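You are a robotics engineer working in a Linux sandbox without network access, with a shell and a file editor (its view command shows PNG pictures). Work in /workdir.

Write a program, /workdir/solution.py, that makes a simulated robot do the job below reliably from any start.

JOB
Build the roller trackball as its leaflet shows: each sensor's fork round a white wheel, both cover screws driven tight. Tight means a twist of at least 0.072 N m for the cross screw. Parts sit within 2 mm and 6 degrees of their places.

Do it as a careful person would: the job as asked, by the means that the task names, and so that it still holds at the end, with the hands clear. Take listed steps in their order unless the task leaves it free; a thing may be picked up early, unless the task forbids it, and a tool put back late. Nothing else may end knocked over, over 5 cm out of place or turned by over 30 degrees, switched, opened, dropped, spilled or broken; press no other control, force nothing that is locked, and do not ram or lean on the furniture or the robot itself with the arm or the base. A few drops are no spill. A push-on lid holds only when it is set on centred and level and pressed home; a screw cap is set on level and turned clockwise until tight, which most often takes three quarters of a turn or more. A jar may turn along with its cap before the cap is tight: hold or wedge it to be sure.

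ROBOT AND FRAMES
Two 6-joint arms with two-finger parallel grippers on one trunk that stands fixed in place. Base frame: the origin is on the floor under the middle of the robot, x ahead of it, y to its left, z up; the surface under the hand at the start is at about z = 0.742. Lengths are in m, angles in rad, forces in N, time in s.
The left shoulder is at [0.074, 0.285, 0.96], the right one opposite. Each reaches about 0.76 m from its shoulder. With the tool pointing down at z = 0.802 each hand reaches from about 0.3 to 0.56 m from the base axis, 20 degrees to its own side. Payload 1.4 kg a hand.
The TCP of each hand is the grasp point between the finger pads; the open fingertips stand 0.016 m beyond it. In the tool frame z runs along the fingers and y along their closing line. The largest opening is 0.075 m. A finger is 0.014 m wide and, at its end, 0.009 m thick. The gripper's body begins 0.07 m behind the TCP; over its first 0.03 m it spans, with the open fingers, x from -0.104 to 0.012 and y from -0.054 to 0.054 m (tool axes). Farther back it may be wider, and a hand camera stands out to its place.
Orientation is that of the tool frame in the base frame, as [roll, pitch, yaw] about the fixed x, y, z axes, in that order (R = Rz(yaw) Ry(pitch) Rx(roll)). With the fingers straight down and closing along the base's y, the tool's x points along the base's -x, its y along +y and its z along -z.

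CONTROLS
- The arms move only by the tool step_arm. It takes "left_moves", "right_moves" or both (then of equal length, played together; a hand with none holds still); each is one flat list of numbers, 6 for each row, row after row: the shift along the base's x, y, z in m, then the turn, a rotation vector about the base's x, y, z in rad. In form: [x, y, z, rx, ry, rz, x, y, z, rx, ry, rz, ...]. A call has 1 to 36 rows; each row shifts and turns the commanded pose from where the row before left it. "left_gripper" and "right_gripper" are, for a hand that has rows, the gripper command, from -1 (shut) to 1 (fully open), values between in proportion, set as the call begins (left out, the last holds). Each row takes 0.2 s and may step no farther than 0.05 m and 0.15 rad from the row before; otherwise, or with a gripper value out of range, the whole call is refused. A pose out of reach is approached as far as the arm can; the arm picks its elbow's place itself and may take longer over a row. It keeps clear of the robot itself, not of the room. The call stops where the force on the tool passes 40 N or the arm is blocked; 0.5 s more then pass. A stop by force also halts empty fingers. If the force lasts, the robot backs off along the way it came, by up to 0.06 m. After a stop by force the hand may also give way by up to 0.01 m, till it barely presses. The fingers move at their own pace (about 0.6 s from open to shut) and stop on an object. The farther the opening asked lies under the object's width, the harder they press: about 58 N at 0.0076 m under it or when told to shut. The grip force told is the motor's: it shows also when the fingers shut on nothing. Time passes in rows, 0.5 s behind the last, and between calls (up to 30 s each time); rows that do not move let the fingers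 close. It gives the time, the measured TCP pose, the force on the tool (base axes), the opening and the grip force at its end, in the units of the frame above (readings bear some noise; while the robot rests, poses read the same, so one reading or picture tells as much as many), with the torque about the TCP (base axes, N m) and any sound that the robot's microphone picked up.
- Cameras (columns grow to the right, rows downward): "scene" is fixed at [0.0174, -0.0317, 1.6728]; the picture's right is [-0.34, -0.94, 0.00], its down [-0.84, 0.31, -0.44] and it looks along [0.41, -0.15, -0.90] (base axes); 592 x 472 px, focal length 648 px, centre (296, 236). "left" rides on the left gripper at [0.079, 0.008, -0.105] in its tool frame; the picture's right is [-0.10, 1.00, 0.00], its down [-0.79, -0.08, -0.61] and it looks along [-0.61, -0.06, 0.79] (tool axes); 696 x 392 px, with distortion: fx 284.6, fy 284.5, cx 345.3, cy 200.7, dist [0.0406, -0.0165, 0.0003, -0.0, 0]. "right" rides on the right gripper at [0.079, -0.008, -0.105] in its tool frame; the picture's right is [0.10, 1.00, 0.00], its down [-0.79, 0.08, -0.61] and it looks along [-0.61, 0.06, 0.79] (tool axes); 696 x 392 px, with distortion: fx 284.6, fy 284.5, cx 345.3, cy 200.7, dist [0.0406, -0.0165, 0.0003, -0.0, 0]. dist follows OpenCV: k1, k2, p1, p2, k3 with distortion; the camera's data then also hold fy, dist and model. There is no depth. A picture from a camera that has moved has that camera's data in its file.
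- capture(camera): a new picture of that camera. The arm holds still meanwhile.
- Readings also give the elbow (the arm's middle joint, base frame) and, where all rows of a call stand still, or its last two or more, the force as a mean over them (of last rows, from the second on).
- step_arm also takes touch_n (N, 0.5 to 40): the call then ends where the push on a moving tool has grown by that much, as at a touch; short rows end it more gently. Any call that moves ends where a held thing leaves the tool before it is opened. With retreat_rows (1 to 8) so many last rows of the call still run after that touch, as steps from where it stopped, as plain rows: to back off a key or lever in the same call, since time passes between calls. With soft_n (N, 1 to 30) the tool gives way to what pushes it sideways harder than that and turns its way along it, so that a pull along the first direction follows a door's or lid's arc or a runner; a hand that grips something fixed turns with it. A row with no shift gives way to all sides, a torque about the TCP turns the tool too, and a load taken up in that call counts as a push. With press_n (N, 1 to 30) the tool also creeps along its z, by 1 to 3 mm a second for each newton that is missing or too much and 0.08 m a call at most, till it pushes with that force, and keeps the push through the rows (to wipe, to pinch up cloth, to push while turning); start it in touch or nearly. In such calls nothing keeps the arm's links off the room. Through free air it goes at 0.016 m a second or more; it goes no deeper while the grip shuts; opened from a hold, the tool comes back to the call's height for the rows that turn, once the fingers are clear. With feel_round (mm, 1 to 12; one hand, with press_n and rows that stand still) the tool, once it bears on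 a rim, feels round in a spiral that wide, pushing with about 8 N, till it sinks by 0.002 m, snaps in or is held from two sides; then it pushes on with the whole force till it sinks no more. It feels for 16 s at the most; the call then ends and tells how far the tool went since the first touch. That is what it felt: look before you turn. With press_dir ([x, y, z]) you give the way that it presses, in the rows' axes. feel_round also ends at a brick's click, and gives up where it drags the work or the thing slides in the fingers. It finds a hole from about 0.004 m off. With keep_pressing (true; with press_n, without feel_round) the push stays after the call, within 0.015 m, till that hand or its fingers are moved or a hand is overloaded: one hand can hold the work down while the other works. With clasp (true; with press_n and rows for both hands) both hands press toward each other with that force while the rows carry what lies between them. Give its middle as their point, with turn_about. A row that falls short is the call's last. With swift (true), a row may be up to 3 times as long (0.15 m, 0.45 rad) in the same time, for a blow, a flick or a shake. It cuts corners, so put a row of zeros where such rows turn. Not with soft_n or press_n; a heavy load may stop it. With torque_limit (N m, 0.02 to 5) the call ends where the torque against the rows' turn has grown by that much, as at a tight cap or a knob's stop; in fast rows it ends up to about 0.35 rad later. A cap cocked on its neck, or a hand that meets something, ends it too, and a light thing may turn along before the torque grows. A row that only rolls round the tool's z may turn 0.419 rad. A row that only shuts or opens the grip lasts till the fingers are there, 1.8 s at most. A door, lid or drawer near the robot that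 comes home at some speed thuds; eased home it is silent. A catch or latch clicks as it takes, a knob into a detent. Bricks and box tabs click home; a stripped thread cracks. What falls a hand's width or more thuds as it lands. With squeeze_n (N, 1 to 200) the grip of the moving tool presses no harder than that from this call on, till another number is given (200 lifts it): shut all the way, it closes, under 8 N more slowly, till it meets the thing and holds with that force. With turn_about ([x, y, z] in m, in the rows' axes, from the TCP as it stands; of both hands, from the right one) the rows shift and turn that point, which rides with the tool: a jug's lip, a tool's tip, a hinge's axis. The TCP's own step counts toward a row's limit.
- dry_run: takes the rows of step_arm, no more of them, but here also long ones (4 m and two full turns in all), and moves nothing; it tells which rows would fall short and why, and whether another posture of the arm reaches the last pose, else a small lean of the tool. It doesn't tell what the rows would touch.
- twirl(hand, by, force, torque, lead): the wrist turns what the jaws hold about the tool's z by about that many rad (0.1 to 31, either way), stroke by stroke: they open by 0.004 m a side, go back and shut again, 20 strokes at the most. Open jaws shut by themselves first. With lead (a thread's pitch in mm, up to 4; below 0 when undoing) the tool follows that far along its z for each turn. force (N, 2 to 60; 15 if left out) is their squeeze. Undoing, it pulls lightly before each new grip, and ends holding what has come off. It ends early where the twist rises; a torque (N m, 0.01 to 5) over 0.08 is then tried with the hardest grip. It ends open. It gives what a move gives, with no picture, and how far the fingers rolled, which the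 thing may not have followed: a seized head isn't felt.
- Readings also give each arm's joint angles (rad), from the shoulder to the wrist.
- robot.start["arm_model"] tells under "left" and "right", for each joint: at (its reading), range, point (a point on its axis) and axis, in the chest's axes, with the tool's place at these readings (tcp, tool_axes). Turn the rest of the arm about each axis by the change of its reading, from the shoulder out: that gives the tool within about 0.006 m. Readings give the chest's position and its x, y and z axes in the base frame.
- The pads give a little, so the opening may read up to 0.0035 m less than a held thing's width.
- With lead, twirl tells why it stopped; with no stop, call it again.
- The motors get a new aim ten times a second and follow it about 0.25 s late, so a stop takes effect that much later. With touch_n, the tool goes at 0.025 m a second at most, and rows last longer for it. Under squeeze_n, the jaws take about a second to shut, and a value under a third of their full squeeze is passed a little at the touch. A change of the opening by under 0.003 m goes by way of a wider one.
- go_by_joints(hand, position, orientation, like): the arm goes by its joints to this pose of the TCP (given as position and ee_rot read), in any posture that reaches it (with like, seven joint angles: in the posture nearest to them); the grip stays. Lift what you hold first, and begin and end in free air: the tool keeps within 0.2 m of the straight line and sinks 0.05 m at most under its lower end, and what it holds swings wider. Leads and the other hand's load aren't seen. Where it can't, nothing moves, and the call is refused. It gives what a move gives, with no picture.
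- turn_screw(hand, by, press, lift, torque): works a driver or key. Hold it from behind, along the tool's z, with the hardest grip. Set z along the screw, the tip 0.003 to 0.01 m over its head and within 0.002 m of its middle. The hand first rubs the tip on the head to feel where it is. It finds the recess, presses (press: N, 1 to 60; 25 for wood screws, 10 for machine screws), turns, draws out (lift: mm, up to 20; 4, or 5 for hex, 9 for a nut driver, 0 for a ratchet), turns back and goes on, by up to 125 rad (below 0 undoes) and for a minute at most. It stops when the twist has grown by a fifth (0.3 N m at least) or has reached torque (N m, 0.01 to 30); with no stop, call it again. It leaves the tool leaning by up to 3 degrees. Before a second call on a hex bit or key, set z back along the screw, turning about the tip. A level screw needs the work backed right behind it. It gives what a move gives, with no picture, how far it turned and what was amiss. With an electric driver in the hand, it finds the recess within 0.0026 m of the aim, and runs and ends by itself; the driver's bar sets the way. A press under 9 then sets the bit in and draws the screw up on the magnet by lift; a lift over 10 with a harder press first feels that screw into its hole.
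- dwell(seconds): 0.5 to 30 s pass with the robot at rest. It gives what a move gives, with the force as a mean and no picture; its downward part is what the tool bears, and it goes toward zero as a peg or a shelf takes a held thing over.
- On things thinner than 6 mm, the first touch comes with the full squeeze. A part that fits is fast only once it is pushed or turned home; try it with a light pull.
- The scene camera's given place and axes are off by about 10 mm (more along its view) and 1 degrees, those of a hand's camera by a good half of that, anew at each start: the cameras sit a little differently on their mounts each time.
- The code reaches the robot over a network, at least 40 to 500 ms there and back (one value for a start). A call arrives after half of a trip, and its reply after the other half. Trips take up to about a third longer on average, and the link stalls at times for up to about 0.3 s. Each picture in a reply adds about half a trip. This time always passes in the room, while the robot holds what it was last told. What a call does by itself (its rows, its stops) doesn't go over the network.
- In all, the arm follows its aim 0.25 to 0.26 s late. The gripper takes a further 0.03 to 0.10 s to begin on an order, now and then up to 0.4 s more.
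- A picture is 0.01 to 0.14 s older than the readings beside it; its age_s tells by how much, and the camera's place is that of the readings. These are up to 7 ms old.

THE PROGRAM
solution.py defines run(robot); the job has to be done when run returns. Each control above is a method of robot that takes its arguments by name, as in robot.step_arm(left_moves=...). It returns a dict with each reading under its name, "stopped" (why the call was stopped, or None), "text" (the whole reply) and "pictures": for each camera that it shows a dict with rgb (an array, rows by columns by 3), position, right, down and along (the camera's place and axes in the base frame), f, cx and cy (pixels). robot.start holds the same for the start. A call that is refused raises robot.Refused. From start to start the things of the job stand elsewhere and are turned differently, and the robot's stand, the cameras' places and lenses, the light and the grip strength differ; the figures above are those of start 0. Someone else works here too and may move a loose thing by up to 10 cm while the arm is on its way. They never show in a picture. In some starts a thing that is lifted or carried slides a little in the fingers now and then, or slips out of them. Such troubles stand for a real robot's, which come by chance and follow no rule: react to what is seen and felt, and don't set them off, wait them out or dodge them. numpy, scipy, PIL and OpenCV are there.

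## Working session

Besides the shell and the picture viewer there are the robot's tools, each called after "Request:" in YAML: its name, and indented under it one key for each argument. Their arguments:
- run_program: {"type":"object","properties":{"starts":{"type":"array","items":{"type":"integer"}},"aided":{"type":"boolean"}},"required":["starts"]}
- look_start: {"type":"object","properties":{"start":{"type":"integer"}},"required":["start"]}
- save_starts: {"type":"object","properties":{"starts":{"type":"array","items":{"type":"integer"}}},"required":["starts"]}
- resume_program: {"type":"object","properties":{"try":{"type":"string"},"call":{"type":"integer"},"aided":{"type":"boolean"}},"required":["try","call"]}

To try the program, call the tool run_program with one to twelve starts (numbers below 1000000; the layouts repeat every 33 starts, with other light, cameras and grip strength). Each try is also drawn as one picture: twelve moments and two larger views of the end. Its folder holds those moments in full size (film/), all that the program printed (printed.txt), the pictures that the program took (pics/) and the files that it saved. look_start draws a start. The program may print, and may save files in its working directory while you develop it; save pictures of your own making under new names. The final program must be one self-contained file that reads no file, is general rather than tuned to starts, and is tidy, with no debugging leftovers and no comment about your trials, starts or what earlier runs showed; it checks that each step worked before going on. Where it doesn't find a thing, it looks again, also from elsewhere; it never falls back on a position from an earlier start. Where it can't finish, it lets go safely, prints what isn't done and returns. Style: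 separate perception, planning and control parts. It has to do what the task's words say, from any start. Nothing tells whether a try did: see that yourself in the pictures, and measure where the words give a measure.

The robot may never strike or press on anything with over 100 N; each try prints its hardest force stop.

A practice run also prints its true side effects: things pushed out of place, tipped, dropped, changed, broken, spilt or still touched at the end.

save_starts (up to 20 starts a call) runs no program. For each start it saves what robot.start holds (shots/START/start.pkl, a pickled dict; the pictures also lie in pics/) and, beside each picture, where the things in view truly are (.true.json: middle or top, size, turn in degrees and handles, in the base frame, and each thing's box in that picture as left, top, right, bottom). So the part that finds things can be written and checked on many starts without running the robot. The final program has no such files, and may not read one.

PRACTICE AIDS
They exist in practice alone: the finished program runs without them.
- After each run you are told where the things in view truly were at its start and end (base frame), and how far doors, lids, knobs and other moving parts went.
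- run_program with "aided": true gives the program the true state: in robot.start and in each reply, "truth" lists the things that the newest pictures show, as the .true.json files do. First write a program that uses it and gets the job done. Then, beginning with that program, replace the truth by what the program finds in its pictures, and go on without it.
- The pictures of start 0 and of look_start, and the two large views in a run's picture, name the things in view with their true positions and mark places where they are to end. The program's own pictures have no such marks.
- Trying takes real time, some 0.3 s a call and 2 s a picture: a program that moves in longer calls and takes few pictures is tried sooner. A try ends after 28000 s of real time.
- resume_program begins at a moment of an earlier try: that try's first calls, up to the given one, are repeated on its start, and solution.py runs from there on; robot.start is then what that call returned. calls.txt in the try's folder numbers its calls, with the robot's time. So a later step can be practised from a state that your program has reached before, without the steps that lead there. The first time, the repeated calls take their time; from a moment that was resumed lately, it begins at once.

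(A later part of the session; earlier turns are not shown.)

```bash
cd /workdir && cat src/a_geometry.py src/c_chain.py src/g_survey.py
```

```text
"""Builds the roller trackball.

The file has four parts: geometry (frames and the shapes of the things), perception
(fitting those shapes to the hand cameras' pictures), planning (grasps, reach, clearance)
and control (moving the soft arms, and the steps of the job).
Poses are 4 x 4 matrices in metres; shapes are written down in millimetres.
"""
import functools
import itertools

import cv2
import numpy as np
from scipy.optimize import least_squares
from scipy.spatial import ConvexHull, cKDTree
from scipy.spatial.transform import Rotation

MM = 1e-3
DEG = np.pi / 180
TABLE = 0.742
HANDS = ("left", "right")
UP = np.array([0.0, 0.0, 1.0])


# ======================================================================================
# Geometry
# ======================================================================================

def skew(v):
    return np.array([[0, -v[2], v[1]], [v[2], 0, -v[0]], [-v[1], v[0], 0]])


def rotation(vector):
    angle = np.linalg.norm(vector)
    if angle < 1e-12:
        return np.eye(3)
    k = skew(np.asarray(vector) / angle)
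    return np.eye(3) + np.sin(angle) * k + (1 - np.cos(angle)) * k @ k


def turn_of(matrix):
    """The rotation vector of a rotation matrix (or of a pose)."""
    sines = np.array([matrix[2, 1] - matrix[1, 2], matrix[0, 2] - matrix[2, 0], matrix[1, 0] - matrix[0, 1]]) / 2
    angle = np.arctan2(np.linalg.norm(sines), (np.trace(matrix[:3, :3]) - 1) / 2)
    return sines / np.sinc(angle / np.pi) if angle < 3 else Rotation.from_matrix(matrix[:3, :3]).as_rotvec()


def pose(position=(0, 0, 0), matrix=np.eye(3)):
    result = np.eye(4)
    result[:3, :3] = matrix
    result[:3, 3] = position
    return result


def shift(x=0.0, y=0.0, z=0.0):
    return pose((x, y, z))


def turn(x=0.0, y=0.0, z=0.0):
    return pose(matrix=rotation((x, y, z)))


def flat(x, y, yaw, z=TABLE):
    return pose((x, y, z), rotation((0, 0, yaw)))


def inverse(frame):
    return pose(-frame[:3, :3].T @ frame[:3, 3], frame[:3, :3].T)


def apply(frame, points):
    """Points carried by a pose, or by each of many poses."""
    offset = frame[:3, 3] if frame.ndim == 2 else frame[..., None, :3, 3]
    return np.asarray(points) @ np.swapaxes(frame[..., :3, :3], -1, -2) + offset


def nudge(step):
    """The pose of a six-vector: shift, then rotation vector."""
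    return pose(step[:3], rotation(step[3:6]))


def step_of(frame):
    return np.r_[frame[:3, 3], turn_of(frame)]


def gap_between(start, end):
    """Shift and turn, in the base's axes, that take one pose to another."""
    return np.r_[end[:3, 3] - start[:3, 3], turn_of(end[:3, :3] @ start[:3, :3].T)]


def moved_by(frame, step):
    return pose(frame[:3, 3] + step[:3], rotation(step[3:6]) @ frame[:3, :3])


def blend(start, end, share):
    return moved_by(start, gap_between(start, end) * share)


def adjoint(frame):
    """The matrix that carries a small step from a frame's own axes into its parent's."""
    matrix = frame[:3, :3]
    return np.block([[matrix, skew(frame[:3, 3]) @ matrix], [np.zeros((3, 3)), matrix]])


def yaw_of(frame):
    return np.arctan2(frame[1, 0], frame[0, 0])


def wrap(angle, period=2 * np.pi):
    return (angle + period / 2) % period - period / 2


def unit(vector):
    return vector / np.linalg.norm(vector, axis=-1, keepdims=True)


class Shape:
    """A union of convex pieces, each (corner points in mm, material); clarity is how well its edges tend to show."""

    def __init__(self, pieces, spacing=1.5, clarity=1.0):
        self.pieces, self.materials, self.clarity = pieces, [material for _, material in pieces], clarity
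        self.corners = np.vstack([points for points, _ in pieces]) * MM
        self.planes, self.middles, self.radii = [], [], []
        ends, shares, faces = [], [], []
        first = 0
        for points, _ in pieces:
            points = np.asarray(points, float) * MM
            hull = ConvexHull(points)
            self.planes.append(np.unique(hull.equations.round(7), axis=0))
            self.middles.append((points.min(0) + points.max(0)) / 2)
            self.radii.append(np.linalg.norm(points - self.middles[-1], axis=1).max())
            for face, neighbours in enumerate(hull.neighbors):
                for corner, other in enumerate(neighbours):
                    normals = hull.equations[[face, other], :3]
                    if other < face or normals[0] @ normals[1] > 0.99999:
                        continue
                    a, b = np.delete(hull.simplices[face], corner)
                    count = max(1, int(np.linalg.norm(points[a] - points[b]) / MM / spacing + 0.37))
                    ends += [(first + a, first + b)] * count
                    shares += list((np.arange(count) + 0.5) / count)
                    faces += [normals] * count
            first += len(points)
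        self.middles, self.radii = np.array(self.middles), np.array(self.radii)
        self.ends, self.shares, self.faces = np.array(ends), np.array(shares)[:, None], np.array(faces)
        a, b = self.corners[self.ends[:, 0]], self.corners[self.ends[:, 1]]
        self.points, self.tangents = a + (b - a) * self.shares, unit(b - a)
        self.sharp = (self.faces[:, 0] * self.faces[:, 1]).sum(1) < 0.85

    def outline(self, eye):
        """Indices of the edge points that face the eye: creases and silhouettes."""
        facing = np.einsum("nkj,nj->nk", self.faces, eye - self.points) > 0
        return np.flatnonzero((facing[:, 0] != facing[:, 1]) | (facing[:, 0] & self.sharp))

    def cast(self, eye, rays):
        """For unit rays from the eye: distance, piece and normal of the first hit."""
        depth = np.full(len(rays), np.inf)
        piece = np.full(len(rays), -1)
        normal = np.zeros((len(rays), 3))
        offsets = self.middles - eye
        near = (offsets ** 2).sum(1)[:, None] - (offsets @ rays.T) ** 2 < self.radii[:, None] ** 2
        for index in np.flatnonzero(near.any(1)):
            chosen, planes = np.flatnonzero(near[index]), self.planes[index]
            slope = rays[chosen] @ planes[:, :3].T + 1e-12
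            reach = -(planes[:, :3] @ eye + planes[:, 3]) / slope
            entries = np.where(slope < 0, reach, -np.inf)
            face = entries.argmax(1)
            entry = entries[np.arange(len(chosen)), face]
            hit = (entry < np.where(slope > 0, reach, np.inf).min(1)) & (entry > 0) & (entry < depth[chosen])
            chosen = chosen[hit]
            depth[chosen], piece[chosen], normal[chosen] = entry[hit], index, planes[face[hit], :3]
        return depth, piece, normal

    def gap(self, points, cap):
        """About how far points are from the shape, up to a cap; negative inside it."""
        gaps = np.full(len(points), cap)
        near = np.flatnonzero(((points > self.corners.min(0) - cap) & (points < self.corners.max(0) + cap)).all(1))
        for planes, middle, radius in zip(self.planes, self.middles, self.radii) if len(near) else ():
            chosen = near[((points[near] - middle) ** 2).sum(1) < (radius + cap) ** 2]
            gaps[chosen] = np.minimum(gaps[chosen], (points[chosen] @ planes[:, :3].T + planes[:, 3]).max(1))
        return gaps


def box(xs, ys, zs, material):
    return np.array(list(itertools.product(xs, ys, zs)), float), material


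def rod(stations, material, axis=2, at=(0, 0), sides=20):
    """A turned piece along one axis, from (place on the axis, radius) stations."""
    angles = np.arange(sides) * 2 * np.pi / sides
    grow = 2 / (1 + np.cos(np.pi / sides))
    points = np.array([(at[0] + grow * radius * np.cos(a), at[1] + grow * radius * np.sin(a), place)
                       for place, radius in stations for a in angles])
    return np.roll(points, (axis + 1) % 3, axis=1), material


def wall(inner, outer, span, foot, top, bevel, material):
    """A wall across x whose top is bevelled (by width and depth) toward its inner face."""
    way = np.sign(outer - inner)
    profile = [(inner, foot), (outer, foot), (outer, top), (inner + way * bevel[0], top), (inner, top - bevel[1])]
    return np.array([(x, y, z) for x, z in profile for y in span], float), material


def placed(pieces, x=0.0, y=0.0, z=0.0, yaw=0.0):
    frame = flat(x, y, yaw * DEG, z)
    return [(apply(frame, points), material) for points, material in pieces]


def mirrored(pieces):
    """The pieces reflected in the housing's diagonal."""
    return [(points[:, [1, 0, 2]] * [-1, -1, 1], material) for points, material in pieces]
def turns_about(axis, angles):
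    k = skew(axis)
    return np.eye(3) + np.sin(angles)[..., None, None] * k + (1 - np.cos(angles))[..., None, None] * (k @ k)


def dot(a, b):
    return (a * b).sum(-1)


def angle_about(axis, a, b):
    return np.arctan2(dot(axis, np.cross(a, b)), dot(a, b))


class Chain:
    """An arm's kinematics: a base yaw, three parallel pitch joints, a wrist yaw and a roll."""

    JOINTS = [0, 1, 3, 4, 5, 6]

    def __init__(self, model, chest):
        self.zero = np.array(model["at"])[self.JOINTS]
        self.limits = np.array(model["range"])[self.JOINTS]
        self.points = np.array(model["point"])[self.JOINTS] + chest
        self.axes = unit(np.array(model["axis"])[self.JOINTS])
        self.tool = pose(np.array(model["tcp"]) + chest, Rotation.from_matrix(np.array(model["tool_axes"]).T).as_matrix())
        self.base = self.points[0] * [1, 1, 0]
        wrist = self.points[5] + self.axes[5] * dot(self.points[4] - self.points[5], self.axes[5])
        self.wrist = apply(inverse(self.tool), wrist)
        self.shoulder = np.array([np.linalg.norm((self.points[1] - self.base)[:2]), self.points[1, 2]])
        self.links = np.linalg.norm(np.diff(self.points[1:4], axis=0), axis=1)
        side, across = self.plane(self.tool, wrist)[1:]
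        self.knuckle = np.array([across, np.cross(across, side)]) @ (self.points[3] - wrist)
        self.signs = np.sign(dot(self.axes, np.array([UP, side, side, side, across, self.tool[:3, 2]])))
        self.origin = self.angles(self.tool)
        self.limits[2, 0] = self.zero[2] - self.origin[2] + 0.2

    def plane(self, tool, wrist):
        """The arm's plane (outward and sideways) and the wrist yaw's axis."""
        outward = unit((wrist - self.base) * [1, 1, 0])
        side = np.cross(UP, outward)
        return outward, side, unit(np.cross(tool[..., :3, 2], side))

    def angles(self, tool):
        wrist = tool[..., :3, :3] @ self.wrist + tool[..., :3, 3]
        outward, side, across = self.plane(tool, wrist)
        knuckle = wrist + self.knuckle[0] * across + self.knuckle[1] * np.cross(across, side)
        reach = dot(knuckle - self.base, outward) - self.shoulder[0] + 1j * (knuckle[..., 2] - self.shoulder[1])
        upper, fore = self.links
        cosine = (np.abs(reach) ** 2 - upper ** 2 - fore ** 2) / (2 * upper * fore)
        elbow = np.arccos(np.clip(cosine, -1, 1))
        lift = -np.angle(reach * np.conj(upper + fore * np.exp(-1j * elbow)))
        return np.stack([np.arctan2(outward[..., 1], outward[..., 0]), lift, elbow,
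                         angle_about(side, outward, across) - lift - elbow,
                         angle_about(across, side, tool[..., :3, 2]),
                         angle_about(tool[..., :3, 2], across, -tool[..., :3, 0])], -1)

    def solve(self, tool):
        """Joint angles for one pose or many; they lie beyond their limits where it is out of reach."""
        joints = self.zero + self.signs * (self.angles(tool) - self.origin)
        middle = self.limits.mean(1)
        return middle + wrap(joints - middle)

    def forward(self, joints):
        """The tool's pose, and each joint's point and axis, for one set of angles or many."""
        matrix, offset = np.eye(3), np.zeros(np.shape(joints)[:-1] + (3,))
        points, axes = [], []
        for index, (point, axis) in enumerate(zip(self.points, self.axes)):
            points.append(matrix @ point + offset)
            matrix = matrix @ turns_about(axis, (joints - self.zero)[..., index])
            offset = points[-1] - matrix @ point
            axes.append(matrix @ axis)
        tool = np.zeros(offset.shape[:-1] + (4, 4)) + np.eye(4)
        tool[..., :3, :3], tool[..., :3, 3] = matrix @ self.tool[:3, :3], matrix @ self.tool[:3, 3] + offset
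        return tool, np.stack(points, -2), np.stack(axes, -2)

    def tool_at(self, joints):
        return self.forward(joints)[0]

    def jacobian(self, joints):
        tool, points, axes = self.forward(joints)
        return np.vstack([np.cross(axes, tool[:3, 3] - points).T, axes.T])

    def leeway(self, joints):
        """How far the nearest joint is from its limit; negative where out of reach."""
        return np.minimum(joints - self.limits[:, 0], self.limits[:, 1] - joints).min(-1)


def levelled(frame, lying=np.eye(4)):
    """The nearest pose at which a thing lies on the table in its usual way."""
    frame = frame @ inverse(lying)
    return flat(*frame[:2, 3], yaw_of(frame)) @ lying


def footprint(thing):
    outline = np.int32(CHART.cells(apply(thing.where(), thing.shape.corners)))[::-1].T.copy()
    return cv2.fillConvexPoly(np.zeros(CHART.size, np.uint8), cv2.convexHull(outline), 1) > 0


def large_patches(mask, area):
    _, labels, stats, _ = cv2.connectedComponentsWithStats(np.uint8(mask))
    return (labels > 0) & (stats[labels, cv2.CC_STAT_AREA] * CHART.cell ** 2 > area)


class Survey:
    """Finds the things of the job in views from high up, and charts whatever else is in the way."""

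    PROPOSED = np.diag(np.square([5 * MM, 5 * MM, 1 * MM, 0.2 * DEG, 0.5 * DEG, 4 * DEG]))

    def __init__(self, world):
        self.world, self.views = world, []
        self.heights = np.zeros(CHART.size)
        self.bare = np.zeros(CHART.size, bool)
        self.wanted = [Thing("housing", HOUSING, None), Thing("cover", COVER, None),
                       Thing("rest", LOADED_REST, None), Thing("driver", DRIVER, None)]

    def take_in(self, views):
        """Works through a new set of views."""
        self.views = views
        for hand in self.world.hands.values():
            own = [view for view in views if view.hand is hand]
            if own and hand.mount_spread is None:
                hand.gain = white_balance(own)
                for view in own:
                    view.picture.rebalance(hand.gain)
                    hand.calibrate(view.picture)
                    del view.open
        unseen = set(self.wanted)
        for least, things in ((0.62, self.wanted), (0.47, unseen)):
            for view in views if things else ():
                self.world.age(view)
                unseen -= {thing for thing in list(things) if self.sight(view, thing, least)}
        for cover in self.wanted:
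            if cover.shape is COVER and cover not in unseen and self.hole_shade(cover, np.pi / 2) < self.hole_shade(cover, 0):
                self.world.turn_over(cover, np.pi / 2)
        return [thing.name for thing in unseen]

    def hole_shade(self, cover, angle):
        """How light the views are where the cover's holes would be, were it turned by an angle."""
        holes = apply(cover.where() @ turn(z=angle), np.c_[SCREW_HOLES, (23.1, 23.1)] * MM)
        around = np.array(list(itertools.product(np.arange(-3, 3.1) * MM, np.arange(-3, 3.1) * MM, [0])))
        shades = [view.picture.sample(view.picture.project(apply(inverse(view.camera()), hole + around * scale))[None]).mean(-1)
                  for view in self.views for hole in holes[view.shows(holes)] for scale in (1, 3)]
        return np.median([near.min() / np.median(wide) for near, wide in zip(shades[::2], shades[1::2])] or [1])

    def sight(self, view, thing, least):
        """Looks for a large thing where it is believed to be, then all over the picture."""
        world, known = self.world, thing.name in self.world.things
        if known:
            doubt = world.doubt(view, thing)
            if view.shows(apply(thing.where(), thing.shape.points)).mean() < 0.3 and not thing.lost:
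                return False
            if np.diag(doubt)[:2].max() < (9 * MM) ** 2 and world.observe(view, thing, least=least - 0.08):
                return True
        lying = LYING_DRIVER if thing.shape is DRIVER else np.eye(4)
        trials = [Thing(thing.name, thing.shape, frame) for frame in propose_large(view, thing.shape, lying)]
        fits = [world.match(view, trial, world.doubt(view, trial) + self.PROPOSED) for trial in trials]
        fit = max(fits, key=lambda fit: fit.share * np.sqrt(fit.count), default=None)
        if fit is None or fit.share < least or fit.count < 130:
            return False
        frame = view.camera() @ fit.frame
        if known and thing.shape is COVER and abs(wrap(yaw_of(frame) - yaw_of(thing.frame))) > 0.8:
            frame = frame @ turn(z=np.pi / 2 * np.round((yaw_of(thing.frame) - yaw_of(frame)) / (np.pi / 2)))
        step = step_of(inverse(thing.frame) @ frame) if known else None
        if not known or step @ np.linalg.solve(doubt + self.PROPOSED, step) > 25:
            thing.frame = levelled(frame, lying)
            world.set_down(thing, 0.05)
        return world.observe(view, thing, inverse(view.camera()) @ frame, least - 0.08) is not None

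    def unexplained(self, view, tint=None):
        """A picture's classes of colour, without the pixels in which known things (or their pieces of a tint) show."""
        return np.where(silhouette(view.picture, self.world.bodies(view), 4, tint), np.uint8(UNSEEN), view.tints)

    def blobs(self, tint, height, areas):
        """Places where the views agree on a blob of one colour that no known thing explains, the surest first."""
        sightings, charts = [], []
        for view in self.views:
            tints = self.unexplained(view, tint)
            sightings += propose_small(view, tints, tint, height, areas)
            charts.append(chart_of(view, tints, height))
        ranked = []
        while sightings:
            gaps = np.linalg.norm(np.array(sightings)[:, None] - sightings, axis=2)
            gaps = gaps[(gaps < 12 * MM).sum(1).argmax()]
            place = np.median(np.array(sightings)[gaps < 12 * MM], 0)
            open_views = sum(chart[CHART.cells(place)] != UNSEEN for chart in charts)
            ranked.append(((gaps < 12 * MM).sum() / (open_views + 1.5), place))
            sightings = [sighting for sighting, gap in zip(sightings, gaps) if gap > 20 * MM]
        return [place for merit, place in sorted(ranked, key=lambda entry: -entry[0]) if merit > 0.12]

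    def identify(self, view, shape, place, lyings=(np.eye(4),)):
        """The best fit of a small shape near a place, over its yaws and its ways of lying."""
        trials = [Thing("unknown", shape, flat(*place[:2], yaw * DEG) @ lying)
                  for lying in lyings for yaw in range(0, 360, 360 if shape is BALL else 20)]
        spread = np.diag(np.square([5 * MM, 5 * MM, 4 * MM if shape is BALL else 1 * MM, 1 * DEG, 1 * DEG, 10 * DEG]))
        return max((self.world.match(view, trial, spread) for trial in trials), key=lambda fit: fit.share * np.sqrt(fit.count))

    def chart(self):
        """Charts the bare table, and how high the things may be that hide the rest of it."""
        bare, busy = np.zeros(CHART.size, bool), np.zeros(CHART.size, bool)
        for view in self.views:
            chart = chart_of(view, self.unexplained(view), 0)
            bare |= cv2.morphologyEx(np.uint8(chart == BARE), cv2.MORPH_OPEN, CHART.disc(9 * MM)) > 0
            busy |= chart > BARE
        for thing in self.world.things.values():
            bare |= cv2.dilate(np.uint8(footprint(thing)), CHART.disc(12 * MM)) > 0
        far = CHART.places(np.indices(CHART.size).transpose(1, 2, 0))[..., 0] > 0.62
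        bare &= ~far | large_patches(bare, 0.01)
        solid = np.uint8((busy | far) & ~bare & (np.cumsum(bare, 0) > 8))
        solid = cv2.morphologyEx(solid, cv2.MORPH_OPEN, CHART.disc(12 * MM))
        depth = cv2.distanceTransform(solid, cv2.DIST_L2, 5) * CHART.cell
        signs = large_patches(solid & far, 0.02)
        for row in range(len(signs) - 2, 0, -1):
            signs[row] |= signs[row + 1] & (solid[row] > 0)
        depth = np.maximum(depth, np.cumsum(signs, 0) * CHART.cell)
        self.heights = np.minimum(np.maximum(np.minimum(6 * depth, 0.04), 2.75 * depth), 0.27)
        self.bare = bare
```

```bash
cd /workdir && cat src/d_match.py src/f_search.py
```

```text
# ======================================================================================
# Perception
# ======================================================================================

class Picture:
    """A hand camera's picture, with its colours scaled so that the table has its usual tint."""

    def __init__(self, data, gain=np.ones(3)):
        self.rgb = data["rgb"].astype(np.float32) / 255 * np.float32(gain)
        self.focal = np.array([data["f"], data.get("fy", data["f"])])
        self.centre = np.array([data["cx"], data["cy"]])
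        self.distortion = np.array(data.get("dist", np.zeros(5)), float)
        self.height, self.width = self.rgb.shape[:2]
        self.softened = {}

    def rebalance(self, gain):
        self.rgb, self.softened = self.rgb * np.float32(gain), {}

    def project(self, points):
        """Pixels of points that are given in the camera's frame."""
        x, y = np.moveaxis(points[..., :2] / np.maximum(points[..., 2:], 1e-3), -1, 0)
        k1, k2, p1, p2, k3 = self.distortion
        r2 = np.minimum(x * x + y * y, 3.0)
        scale = 1 + r2 * (k1 + r2 * (k2 + r2 * k3))
        bent = np.stack([x * scale + 2 * p1 * x * y + p2 * (r2 + 2 * x * x),
                         y * scale + 2 * p2 * x * y + p1 * (r2 + 2 * y * y)], -1)
        return bent * self.focal + self.centre

    def rays(self, pixels):
        """Unit rays, in the camera's frame, through pixels."""
        pixels = np.asarray(pixels, float).reshape(-1, 2)
        rays = np.c_[(pixels - self.centre) / self.focal, np.ones(len(pixels))]
        for _ in range(4):
            rays[:, :2] += (pixels - self.project(rays)) / self.focal
        return unit(rays)

    def holds(self, pixels, margin=3):
        return ((pixels > margin) & (pixels < [self.width - 1 - margin, self.height - 1 - margin])).all(-1)

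    def sample(self, pixels, blur=0.0):
        """Colours at a two-dimensional array of pixels."""
        if blur not in self.softened:
            self.softened[blur] = cv2.GaussianBlur(self.rgb, (0, 0), blur) if blur else self.rgb
        return cv2.remap(self.softened[blur], pixels.astype(np.float32), None, cv2.INTER_LINEAR,
                         borderMode=cv2.BORDER_REPLICATE)


def cast_into(bodies, rays, up):
    """Depth and expected colour along camera rays; bodies are (shape, pose in the camera's frame)."""
    depth = np.full(len(rays), np.inf)
    colour = np.tile(COLOURS["table"], (len(rays), 1))
    for shape, frame in bodies:
        reach, piece, normal = shape.cast(inverse(frame)[:3, 3], rays @ frame[:3, :3])
        hit = reach < depth
        light = 0.55 + 0.45 * np.clip(normal[hit] @ (up @ frame[:3, :3]), 0, 1)
        depth[hit] = reach[hit]
        colour[hit] = np.array([COLOURS[name] for name in shape.materials])[piece[hit]] * light[:, None]
    return depth, colour


class Edges:
    """The edges that a shape should show in a picture, with the change of colour across each."""

    def __init__(self, picture, shape, frame, others, up):
        self.picture = picture
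        index = shape.outline(inverse(frame)[:3, 3])
        points = apply(frame, shape.points[index])
        tangents = shape.tangents[index] @ frame[:3, :3].T
        sideways = np.cross(tangents, unit(points))
        keep = (points[:, 2] > 0.02) & picture.holds(picture.project(points)) & (np.linalg.norm(sideways, axis=1) > 0.2)
        index, points, tangents, sideways = index[keep], points[keep], tangents[keep], unit(sideways[keep])
        rays, count = unit(points), len(points)
        aside = sideways * 0.7 / picture.focal[0]
        depth, colour = cast_into([(shape, frame)] + list(others),
                                  unit(np.vstack([rays, rays - aside, rays + aside])), up)
        before, after = colour[count:2 * count], colour[2 * count:]
        change = (after - before) / (0.25 + (after + before).mean(1, keepdims=True) / 2)
        change = change + 1.0 * (change - change.mean(1, keepdims=True))
        shiny = np.isnan(change[:, 0])
        depth = depth.reshape(3, count) - np.linalg.norm(points, axis=1)
        stepped = np.abs(np.minimum(depth[1], 1) - np.minimum(depth[2], 1)) > 1.5 * MM
        plain = np.isnan(before[:, 0]) != np.isnan(after[:, 0])
        keep = (depth[0] > -0.15 * MM) & np.where(shiny, stepped | plain, np.linalg.norm(change, axis=1) > 0.42)
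        self.index, self.shiny = index[keep], shiny[keep]
        self.change = unit(np.where(shiny[:, None], 1.0, change)[keep])
        self.points = shape.points[self.index]
        self.pixels = picture.project(points[keep])
        along = unit(picture.project(points[keep] + 1e-4 * tangents[keep]) - self.pixels)
        self.normals = np.c_[-along[:, 1], along[:, 0]]
        flip = ((picture.project(points[keep] + 1e-4 * sideways[keep]) - self.pixels) * self.normals).sum(1) < 0
        self.normals[flip] *= -1

    def response(self, reach, blur):
        """How well the picture shows each edge, at offsets along its normal."""
        offsets = np.arange(-reach - 1, reach + 1.01, 0.5)
        line = self.pixels[:, None] + offsets[None, :, None] * self.normals[:, None]
        along = self.normals[:, None, ::-1] * [1, -1]
        profile = sum(self.picture.sample(line + k * along, blur) for k in (-0.9, 0, 0.9)) / 3
        slope = (profile[:, 2:] - profile[:, :-2]) * (1 + blur) / (0.25 + profile.mean((1, 2)))[:, None, None]
        response = np.einsum("nkc,nc->nk", slope, self.change)
        response[self.shiny] = np.linalg.norm(slope[self.shiny], axis=2)
        return offsets[1:-1], response

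    def search(self, reach, blur):
        """Finds each edge's nearest strong match: sets its offset (pixels) and its weight."""
        offsets, response = self.response(reach, blur)
        left, middle, right = response[:, :-2], response[:, 1:-1], response[:, 2:]
        merit = np.where((middle >= left) & (middle > right), np.clip(middle, 0, 0.6), 0)
        best = (merit * np.exp(-0.5 * (offsets[1:-1] / (0.7 * reach)) ** 2)).argmax(1)
        rows = np.arange(len(best))
        left, middle, right = left[rows, best], middle[rows, best], right[rows, best]
        self.offsets = offsets[1:-1][best] + np.clip(0.25 * (right - left) / np.maximum(2 * middle - left - right, 1e-6), -0.5, 0.5)
        self.weights = np.clip((merit[rows, best] - 0.04) / 0.16, 0, 1)
        self.targets = self.pixels + self.offsets[:, None] * self.normals

    def best_shift(self, reach):
        """The shift of the whole outline, in pixels, at which the picture agrees with it most."""
        offsets, response = self.response(int(1.42 * reach) + 1, 1.0)
        response = np.clip(response, -0.1, 0.3)
        grid = np.array(list(itertools.product(np.arange(-reach, reach + 0.1), repeat=2)))
        column = np.rint((self.normals @ grid.T - offsets[0]) * 2).astype(int)
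        merit = np.take_along_axis(response, column, 1).sum(0)
        return grid[(merit * (1 - 0.1 * (grid ** 2).sum(1) / reach ** 2)).argmax()]

    def misfit(self, frame):
        """Residuals (pixels) at a pose, and their derivatives by a step in the shape's own frame."""
        points = apply(frame, self.points)
        residuals = ((self.picture.project(points) - self.targets) * self.normals).sum(1)
        scaled = self.normals * self.picture.focal / points[:, 2:]
        gradient = np.c_[scaled, -(scaled * points[:, :2]).sum(1) / points[:, 2]] @ frame[:3, :3]
        return residuals, np.c_[gradient, np.cross(self.points, gradient)]


class Fit:
    """A shape's pose in a camera's frame, how sure it is, and what share of its edges was found."""

    def __init__(self, frame, information=np.zeros((6, 6)), share=0.0, count=0):
        self.frame, self.information, self.share, self.count = frame, information, share, count


def fit_shape(picture, shape, guess, spread, others=(), up=None, reach=6, start=None):
    """Refines a guessed pose; spread is its uncertainty (six values or a covariance, own frame)."""
    up = guess[:3, 2] if up is None else up
    prior = np.linalg.inv(np.diag(np.square(spread)) if np.ndim(spread) == 1 else spread)
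    frame, swell = guess if start is None else start, 0.0
    for stage, (width, blur) in enumerate([(4, 1.0), (2.5, 0.6), (1.5, 0.0), (1.5, 0.0)]):
        edges = Edges(picture, shape, frame, others, up)
        if len(edges.index) < 8:
            return Fit(guess)
        slid = np.zeros(len(edges.index))
        if stage == 0 and reach > 2:
            slide = edges.best_shift(reach)
            edges.pixels, slid = edges.pixels + slide, edges.normals @ slide
        edges.search(width, blur)
        polarity = np.where(edges.shiny, 0, edges.change.sum(1) / np.sqrt(3))
        noise = 0.25 * np.sqrt(1 + len(edges.index) / 25) * (1 + blur)
        for iteration in range(5):
            residuals, slopes = edges.misfit(frame)
            residuals = residuals + swell * polarity
            judged = residuals + slid if iteration == 0 else residuals
            weights = edges.weights / (1 + (judged / (0.3 * width)) ** 2) ** 2 / noise ** 2
            slopes = np.c_[slopes, polarity]
            normal = slopes.T @ (slopes * weights[:, None])
            pull = slopes.T @ (residuals * weights) + np.r_[prior @ step_of(inverse(guess) @ frame), swell * 25]
            normal[6, 6] += 25
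            information = normal[:6, :6] - np.outer(normal[6, :6], normal[6, :6]) / normal[6, 6]
            normal[:6, :6] += prior
            step = -np.linalg.solve(normal, pull)
            frame, swell = frame @ nudge(step), swell + step[6]
    found = edges.weights * (np.abs(residuals) < 0.8)
    return Fit(frame, information, found.mean() / shape.clarity, found.sum())


def refit(picture, shape, guess, spread, others, up, reach, start=None):
    """Fits once with a wide search and, where that was wide, again from its result."""
    fit = fit_shape(picture, shape, guess, spread, others, up, reach, start)
    return fit_shape(picture, shape, guess, spread, others, up, 3, fit.frame) if reach > 4 else fit


UNSEEN, BARE, DARK, PALE, BLUE, GREEN, RED, OTHER = range(8)
TINTS = dict(grey=DARK, black=DARK, ring=DARK, rubber=DARK, chrome=DARK, cream=PALE, white=PALE, blue=BLUE,
             handle=BLUE, green=GREEN, red=RED)
AGREEMENT = np.maximum(np.eye(8), 0.1)
AGREEMENT[BARE, BARE + 1:] = AGREEMENT[BARE + 1:, BARE] = -0.3
AGREEMENT[:, UNSEEN] = 0.2


class Grid:
    """Square cells over the part of the table that the arms can reach."""

    CORNER = np.array([0.05, -0.68])

    def __init__(self, cell):
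        self.cell = cell
        self.size = (round(0.78 / cell), round(1.3 / cell))

    def places(self, cells):
        return self.CORNER + (np.asarray(cells) + 0.5) * self.cell

    def cells(self, places):
        index = ((np.asarray(places)[..., :2] - self.CORNER) / self.cell).astype(int)
        return np.clip(index[..., 0], 0, self.size[0] - 1), np.clip(index[..., 1], 0, self.size[1] - 1)

    def disc(self, radius):
        return cv2.getStructuringElement(cv2.MORPH_ELLIPSE, (2 * round(radius / self.cell) + 1,) * 2)


CHART = Grid(3 * MM)


def silhouette(picture, bodies, margin, tint=None):
    """The pixels that bodies (shape, pose in the camera's frame) cover, or only their pieces of one tint."""
    mask = np.zeros((picture.height, picture.width), np.uint8)
    for shape, frame in bodies:
        for points, material in shape.pieces:
            points = apply(frame, points * MM)
            points = points[points[:, 2] > 0.01]
            if len(points) > 2 and tint in (None, TINTS.get(material)):
                pixels = np.clip(picture.project(points), -2000, 2000).round().astype(np.int32)
                cv2.fillConvexPoly(mask, cv2.convexHull(pixels), 1)
    return cv2.dilate(mask, np.ones((2 * margin + 1,) * 2, np.uint8)) > 0


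def chart_of(view, image, height):
    """An image redrawn from above, as if all that it shows lay at one height over the table."""
    places = CHART.places(np.indices(CHART.size).reshape(2, -1).T)
    points = np.c_[places, np.full(len(places), TABLE + height)]
    camera = view.camera()
    local = apply(inverse(camera), points)
    pixels = view.picture.project(local)
    steep = np.linalg.norm(places - camera[:2, 3], axis=1) < 2.0 * (camera[2, 3] - TABLE)
    pixels[~steep | (local[:, 2] < 0.5 * np.linalg.norm(local, axis=1))] = -1
    return cv2.remap(image, pixels.reshape(*CHART.size, 2).astype(np.float32), None, cv2.INTER_NEAREST)


def open_pixels(view):
    """A mask of the pixels that the camera's own hand leaves free."""
    mask = silhouette(view.picture, [(view.jaws, inverse(view.hand.mount))], 5)
    rows = np.flatnonzero(mask.mean(1) > 0.45)
    mask[rows[0] if len(rows) else -40:] = True
    return np.uint8(~mask)


def work_area(view):
    """The colours that a picture shows in the middle of the table."""
    rgb = chart_of(view, view.picture.rgb * view.open[..., None], 0)
    rows, columns = CHART.cells([(0.22, -0.5), (0.5, 0.3)])
    rgb = rgb[slice(*rows), slice(*columns)]
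    return rgb[rgb.min(2) > 0.15]


def white_balance(views):
    """The gains that give the commonest colour in a camera's pictures the table's tint."""
    rgb = np.vstack([work_area(view) for view in views]) / COLOURS["table"]
    tint = np.log(rgb[:, [0, 2]] / rgb[:, 1:2])
    counts, reds, blues = np.histogram2d(*tint.T, bins=60, range=[(-0.3, 0.3)] * 2)
    red, blue = np.unravel_index(cv2.GaussianBlur(counts, (0, 0), 2).argmax(), counts.shape)
    usual = tint[np.linalg.norm(tint - [reds[red], blues[blue]], axis=1) < 0.06].mean(0)
    return np.exp([-usual[0], 0, -usual[1]])


def tints_of(view):
    """Sorts the pixels of a picture from high up into a few classes of colour."""
    rgb = work_area(view) / COLOURS["table"]
    plain = rgb[np.abs(np.log(rgb / rgb[:, 1:2])).max(1) < 0.05, 1]
    table = COLOURS["table"] * (np.percentile(plain, 60) if len(plain) > 50 else 1.0)
    level = np.log(cv2.GaussianBlur(view.picture.rgb, (0, 0), 0.7) / table + 0.15)
    light, red, blue = level[..., 1], level[..., 0] - level[..., 1], level[..., 2] - level[..., 1]
    tints = np.select([view.open == 0, red > 0.55, (red < -0.18) & (blue < -0.15), (blue > 0.13) & (red < -0.06),
                       (red > 0.07) & (blue > -0.35) & (light > np.where(blue < -0.09, -0.5, 0.15)),
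                       light < -0.8, np.abs(blue) > 0.16,
                       red > 0.04 + 0.04 * np.clip(light + 0.4, 0, 0.5)],
                      [UNSEEN, RED, GREEN, BLUE, PALE, DARK, OTHER, DARK], BARE)
    return tints.astype(np.uint8)


@functools.lru_cache(maxsize=None)
def sketch(shape):
    """A shape from above: points on it and round it, their classes of colour, and their weights."""
    low, high = shape.corners.min(0) - 14 * MM, shape.corners.max(0) + 14 * MM
    places = np.array(list(itertools.product(*(np.arange(low[k], high[k], 3.5 * MM) for k in (0, 1)))))
    depth, piece, _ = shape.cast(50 * UP, unit(np.c_[places, np.full(len(places), -50)]))
    tints = np.array([TINTS.get(shape.materials[index], OTHER) if index >= 0 else BARE for index in piece])
    heights = 50 - depth[piece >= 0]
    gaps, nearest = cKDTree(places[piece >= 0]).query(places)
    keep = (tints != OTHER) & ((piece >= 0) | ((gaps > 6 * MM) & (gaps < 13 * MM)))
    weights = np.bincount(tints[keep])[tints[keep]] ** -0.5
    return np.c_[places, heights[nearest]][keep], tints[keep], weights / weights.sum()


def agreement(view, shape, frames):
    """How well a picture's colours agree with a shape at each of some poses."""
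    points, expected, weights = sketch(shape)
    local = apply(inverse(view.camera()) @ np.array(frames), points)
    seen = cv2.remap(view.tints, view.picture.project(local).astype(np.float32), None, cv2.INTER_NEAREST)
    return AGREEMENT[expected, seen] @ weights


def propose_large(view, shape, lying):
    """Poses at which a large shape's colours agree with the picture, the best first."""
    points, expected, weights = sketch(shape)
    chart = chart_of(view, view.tints, apply(lying, points)[:, 2].mean())
    layers = {tint: cv2.blur(np.float32(AGREEMENT[tint, chart]), (3, 3))[::2, ::2] for tint in set(expected)}
    half = int(np.linalg.norm(points[:, :2], axis=1).max() / (2 * CHART.cell)) + 1
    yaws, scores = np.arange(0, 360, 7.5) * DEG, []
    for yaw in yaws:
        cells = np.rint(apply(turn(z=yaw), points)[:, :2] / (2 * CHART.cell)).astype(int) + half
        scores.append(0)
        for tint, layer in layers.items():
            kernel = np.zeros((2 * half + 1,) * 2, np.float32)
            np.add.at(kernel, tuple(cells[expected == tint].T), weights[expected == tint])
            scores[-1] = scores[-1] + cv2.filter2D(layer, -1, kernel, borderType=cv2.BORDER_CONSTANT)
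    scores, found = np.array(scores), []
    floor = max(0.42, 0.75 * scores.max())
    while len(found) < 4 and scores.max() > floor:
        index, row, column = np.unravel_index(scores.argmax(), scores.shape)
        scores[np.abs(wrap(yaws - yaws[index])) < 0.7, max(row - 10, 0):row + 11, max(column - 10, 0):column + 11] = 0
        frame = flat(*CHART.places((2 * row, 2 * column)), yaws[index])
        for step in (5, 5, 2.5, 2.5):
            tries = [frame @ spot(x, y, 0, 0.7 * yaw) for x, y, yaw in itertools.product((0, -step, step), repeat=3)]
            frame = tries[agreement(view, shape, np.array(tries) @ lying).argmax()]
        found.append(frame @ lying)
    return found


def propose_small(view, tints, tint, height, areas):
    """Places, at a height over the table, of the blobs of one colour and of a fitting area."""
    _, _, stats, middles = cv2.connectedComponentsWithStats(cv2.dilate(np.uint8(tints == tint), np.ones((2, 2))))
    camera, found = view.camera(), []
    for (_, _, width, tall, area), middle in zip(stats[1:], middles[1:]):
        local = view.picture.rays(middle - 0.5)[0]
        ray = camera[:3, :3] @ local
        reach = (TABLE + height - camera[2, 3]) / min(ray[2], -1e-3)
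        size = area * (reach / view.picture.focal[0]) ** 2 * local[2] ** 3
        if ray[2] < -0.42 and areas[0] < size / MM ** 2 < areas[1] and area > 0.3 * max(width, tall) ** 2:
            found.append(camera[:3, 3] + reach * ray)
    return found
```

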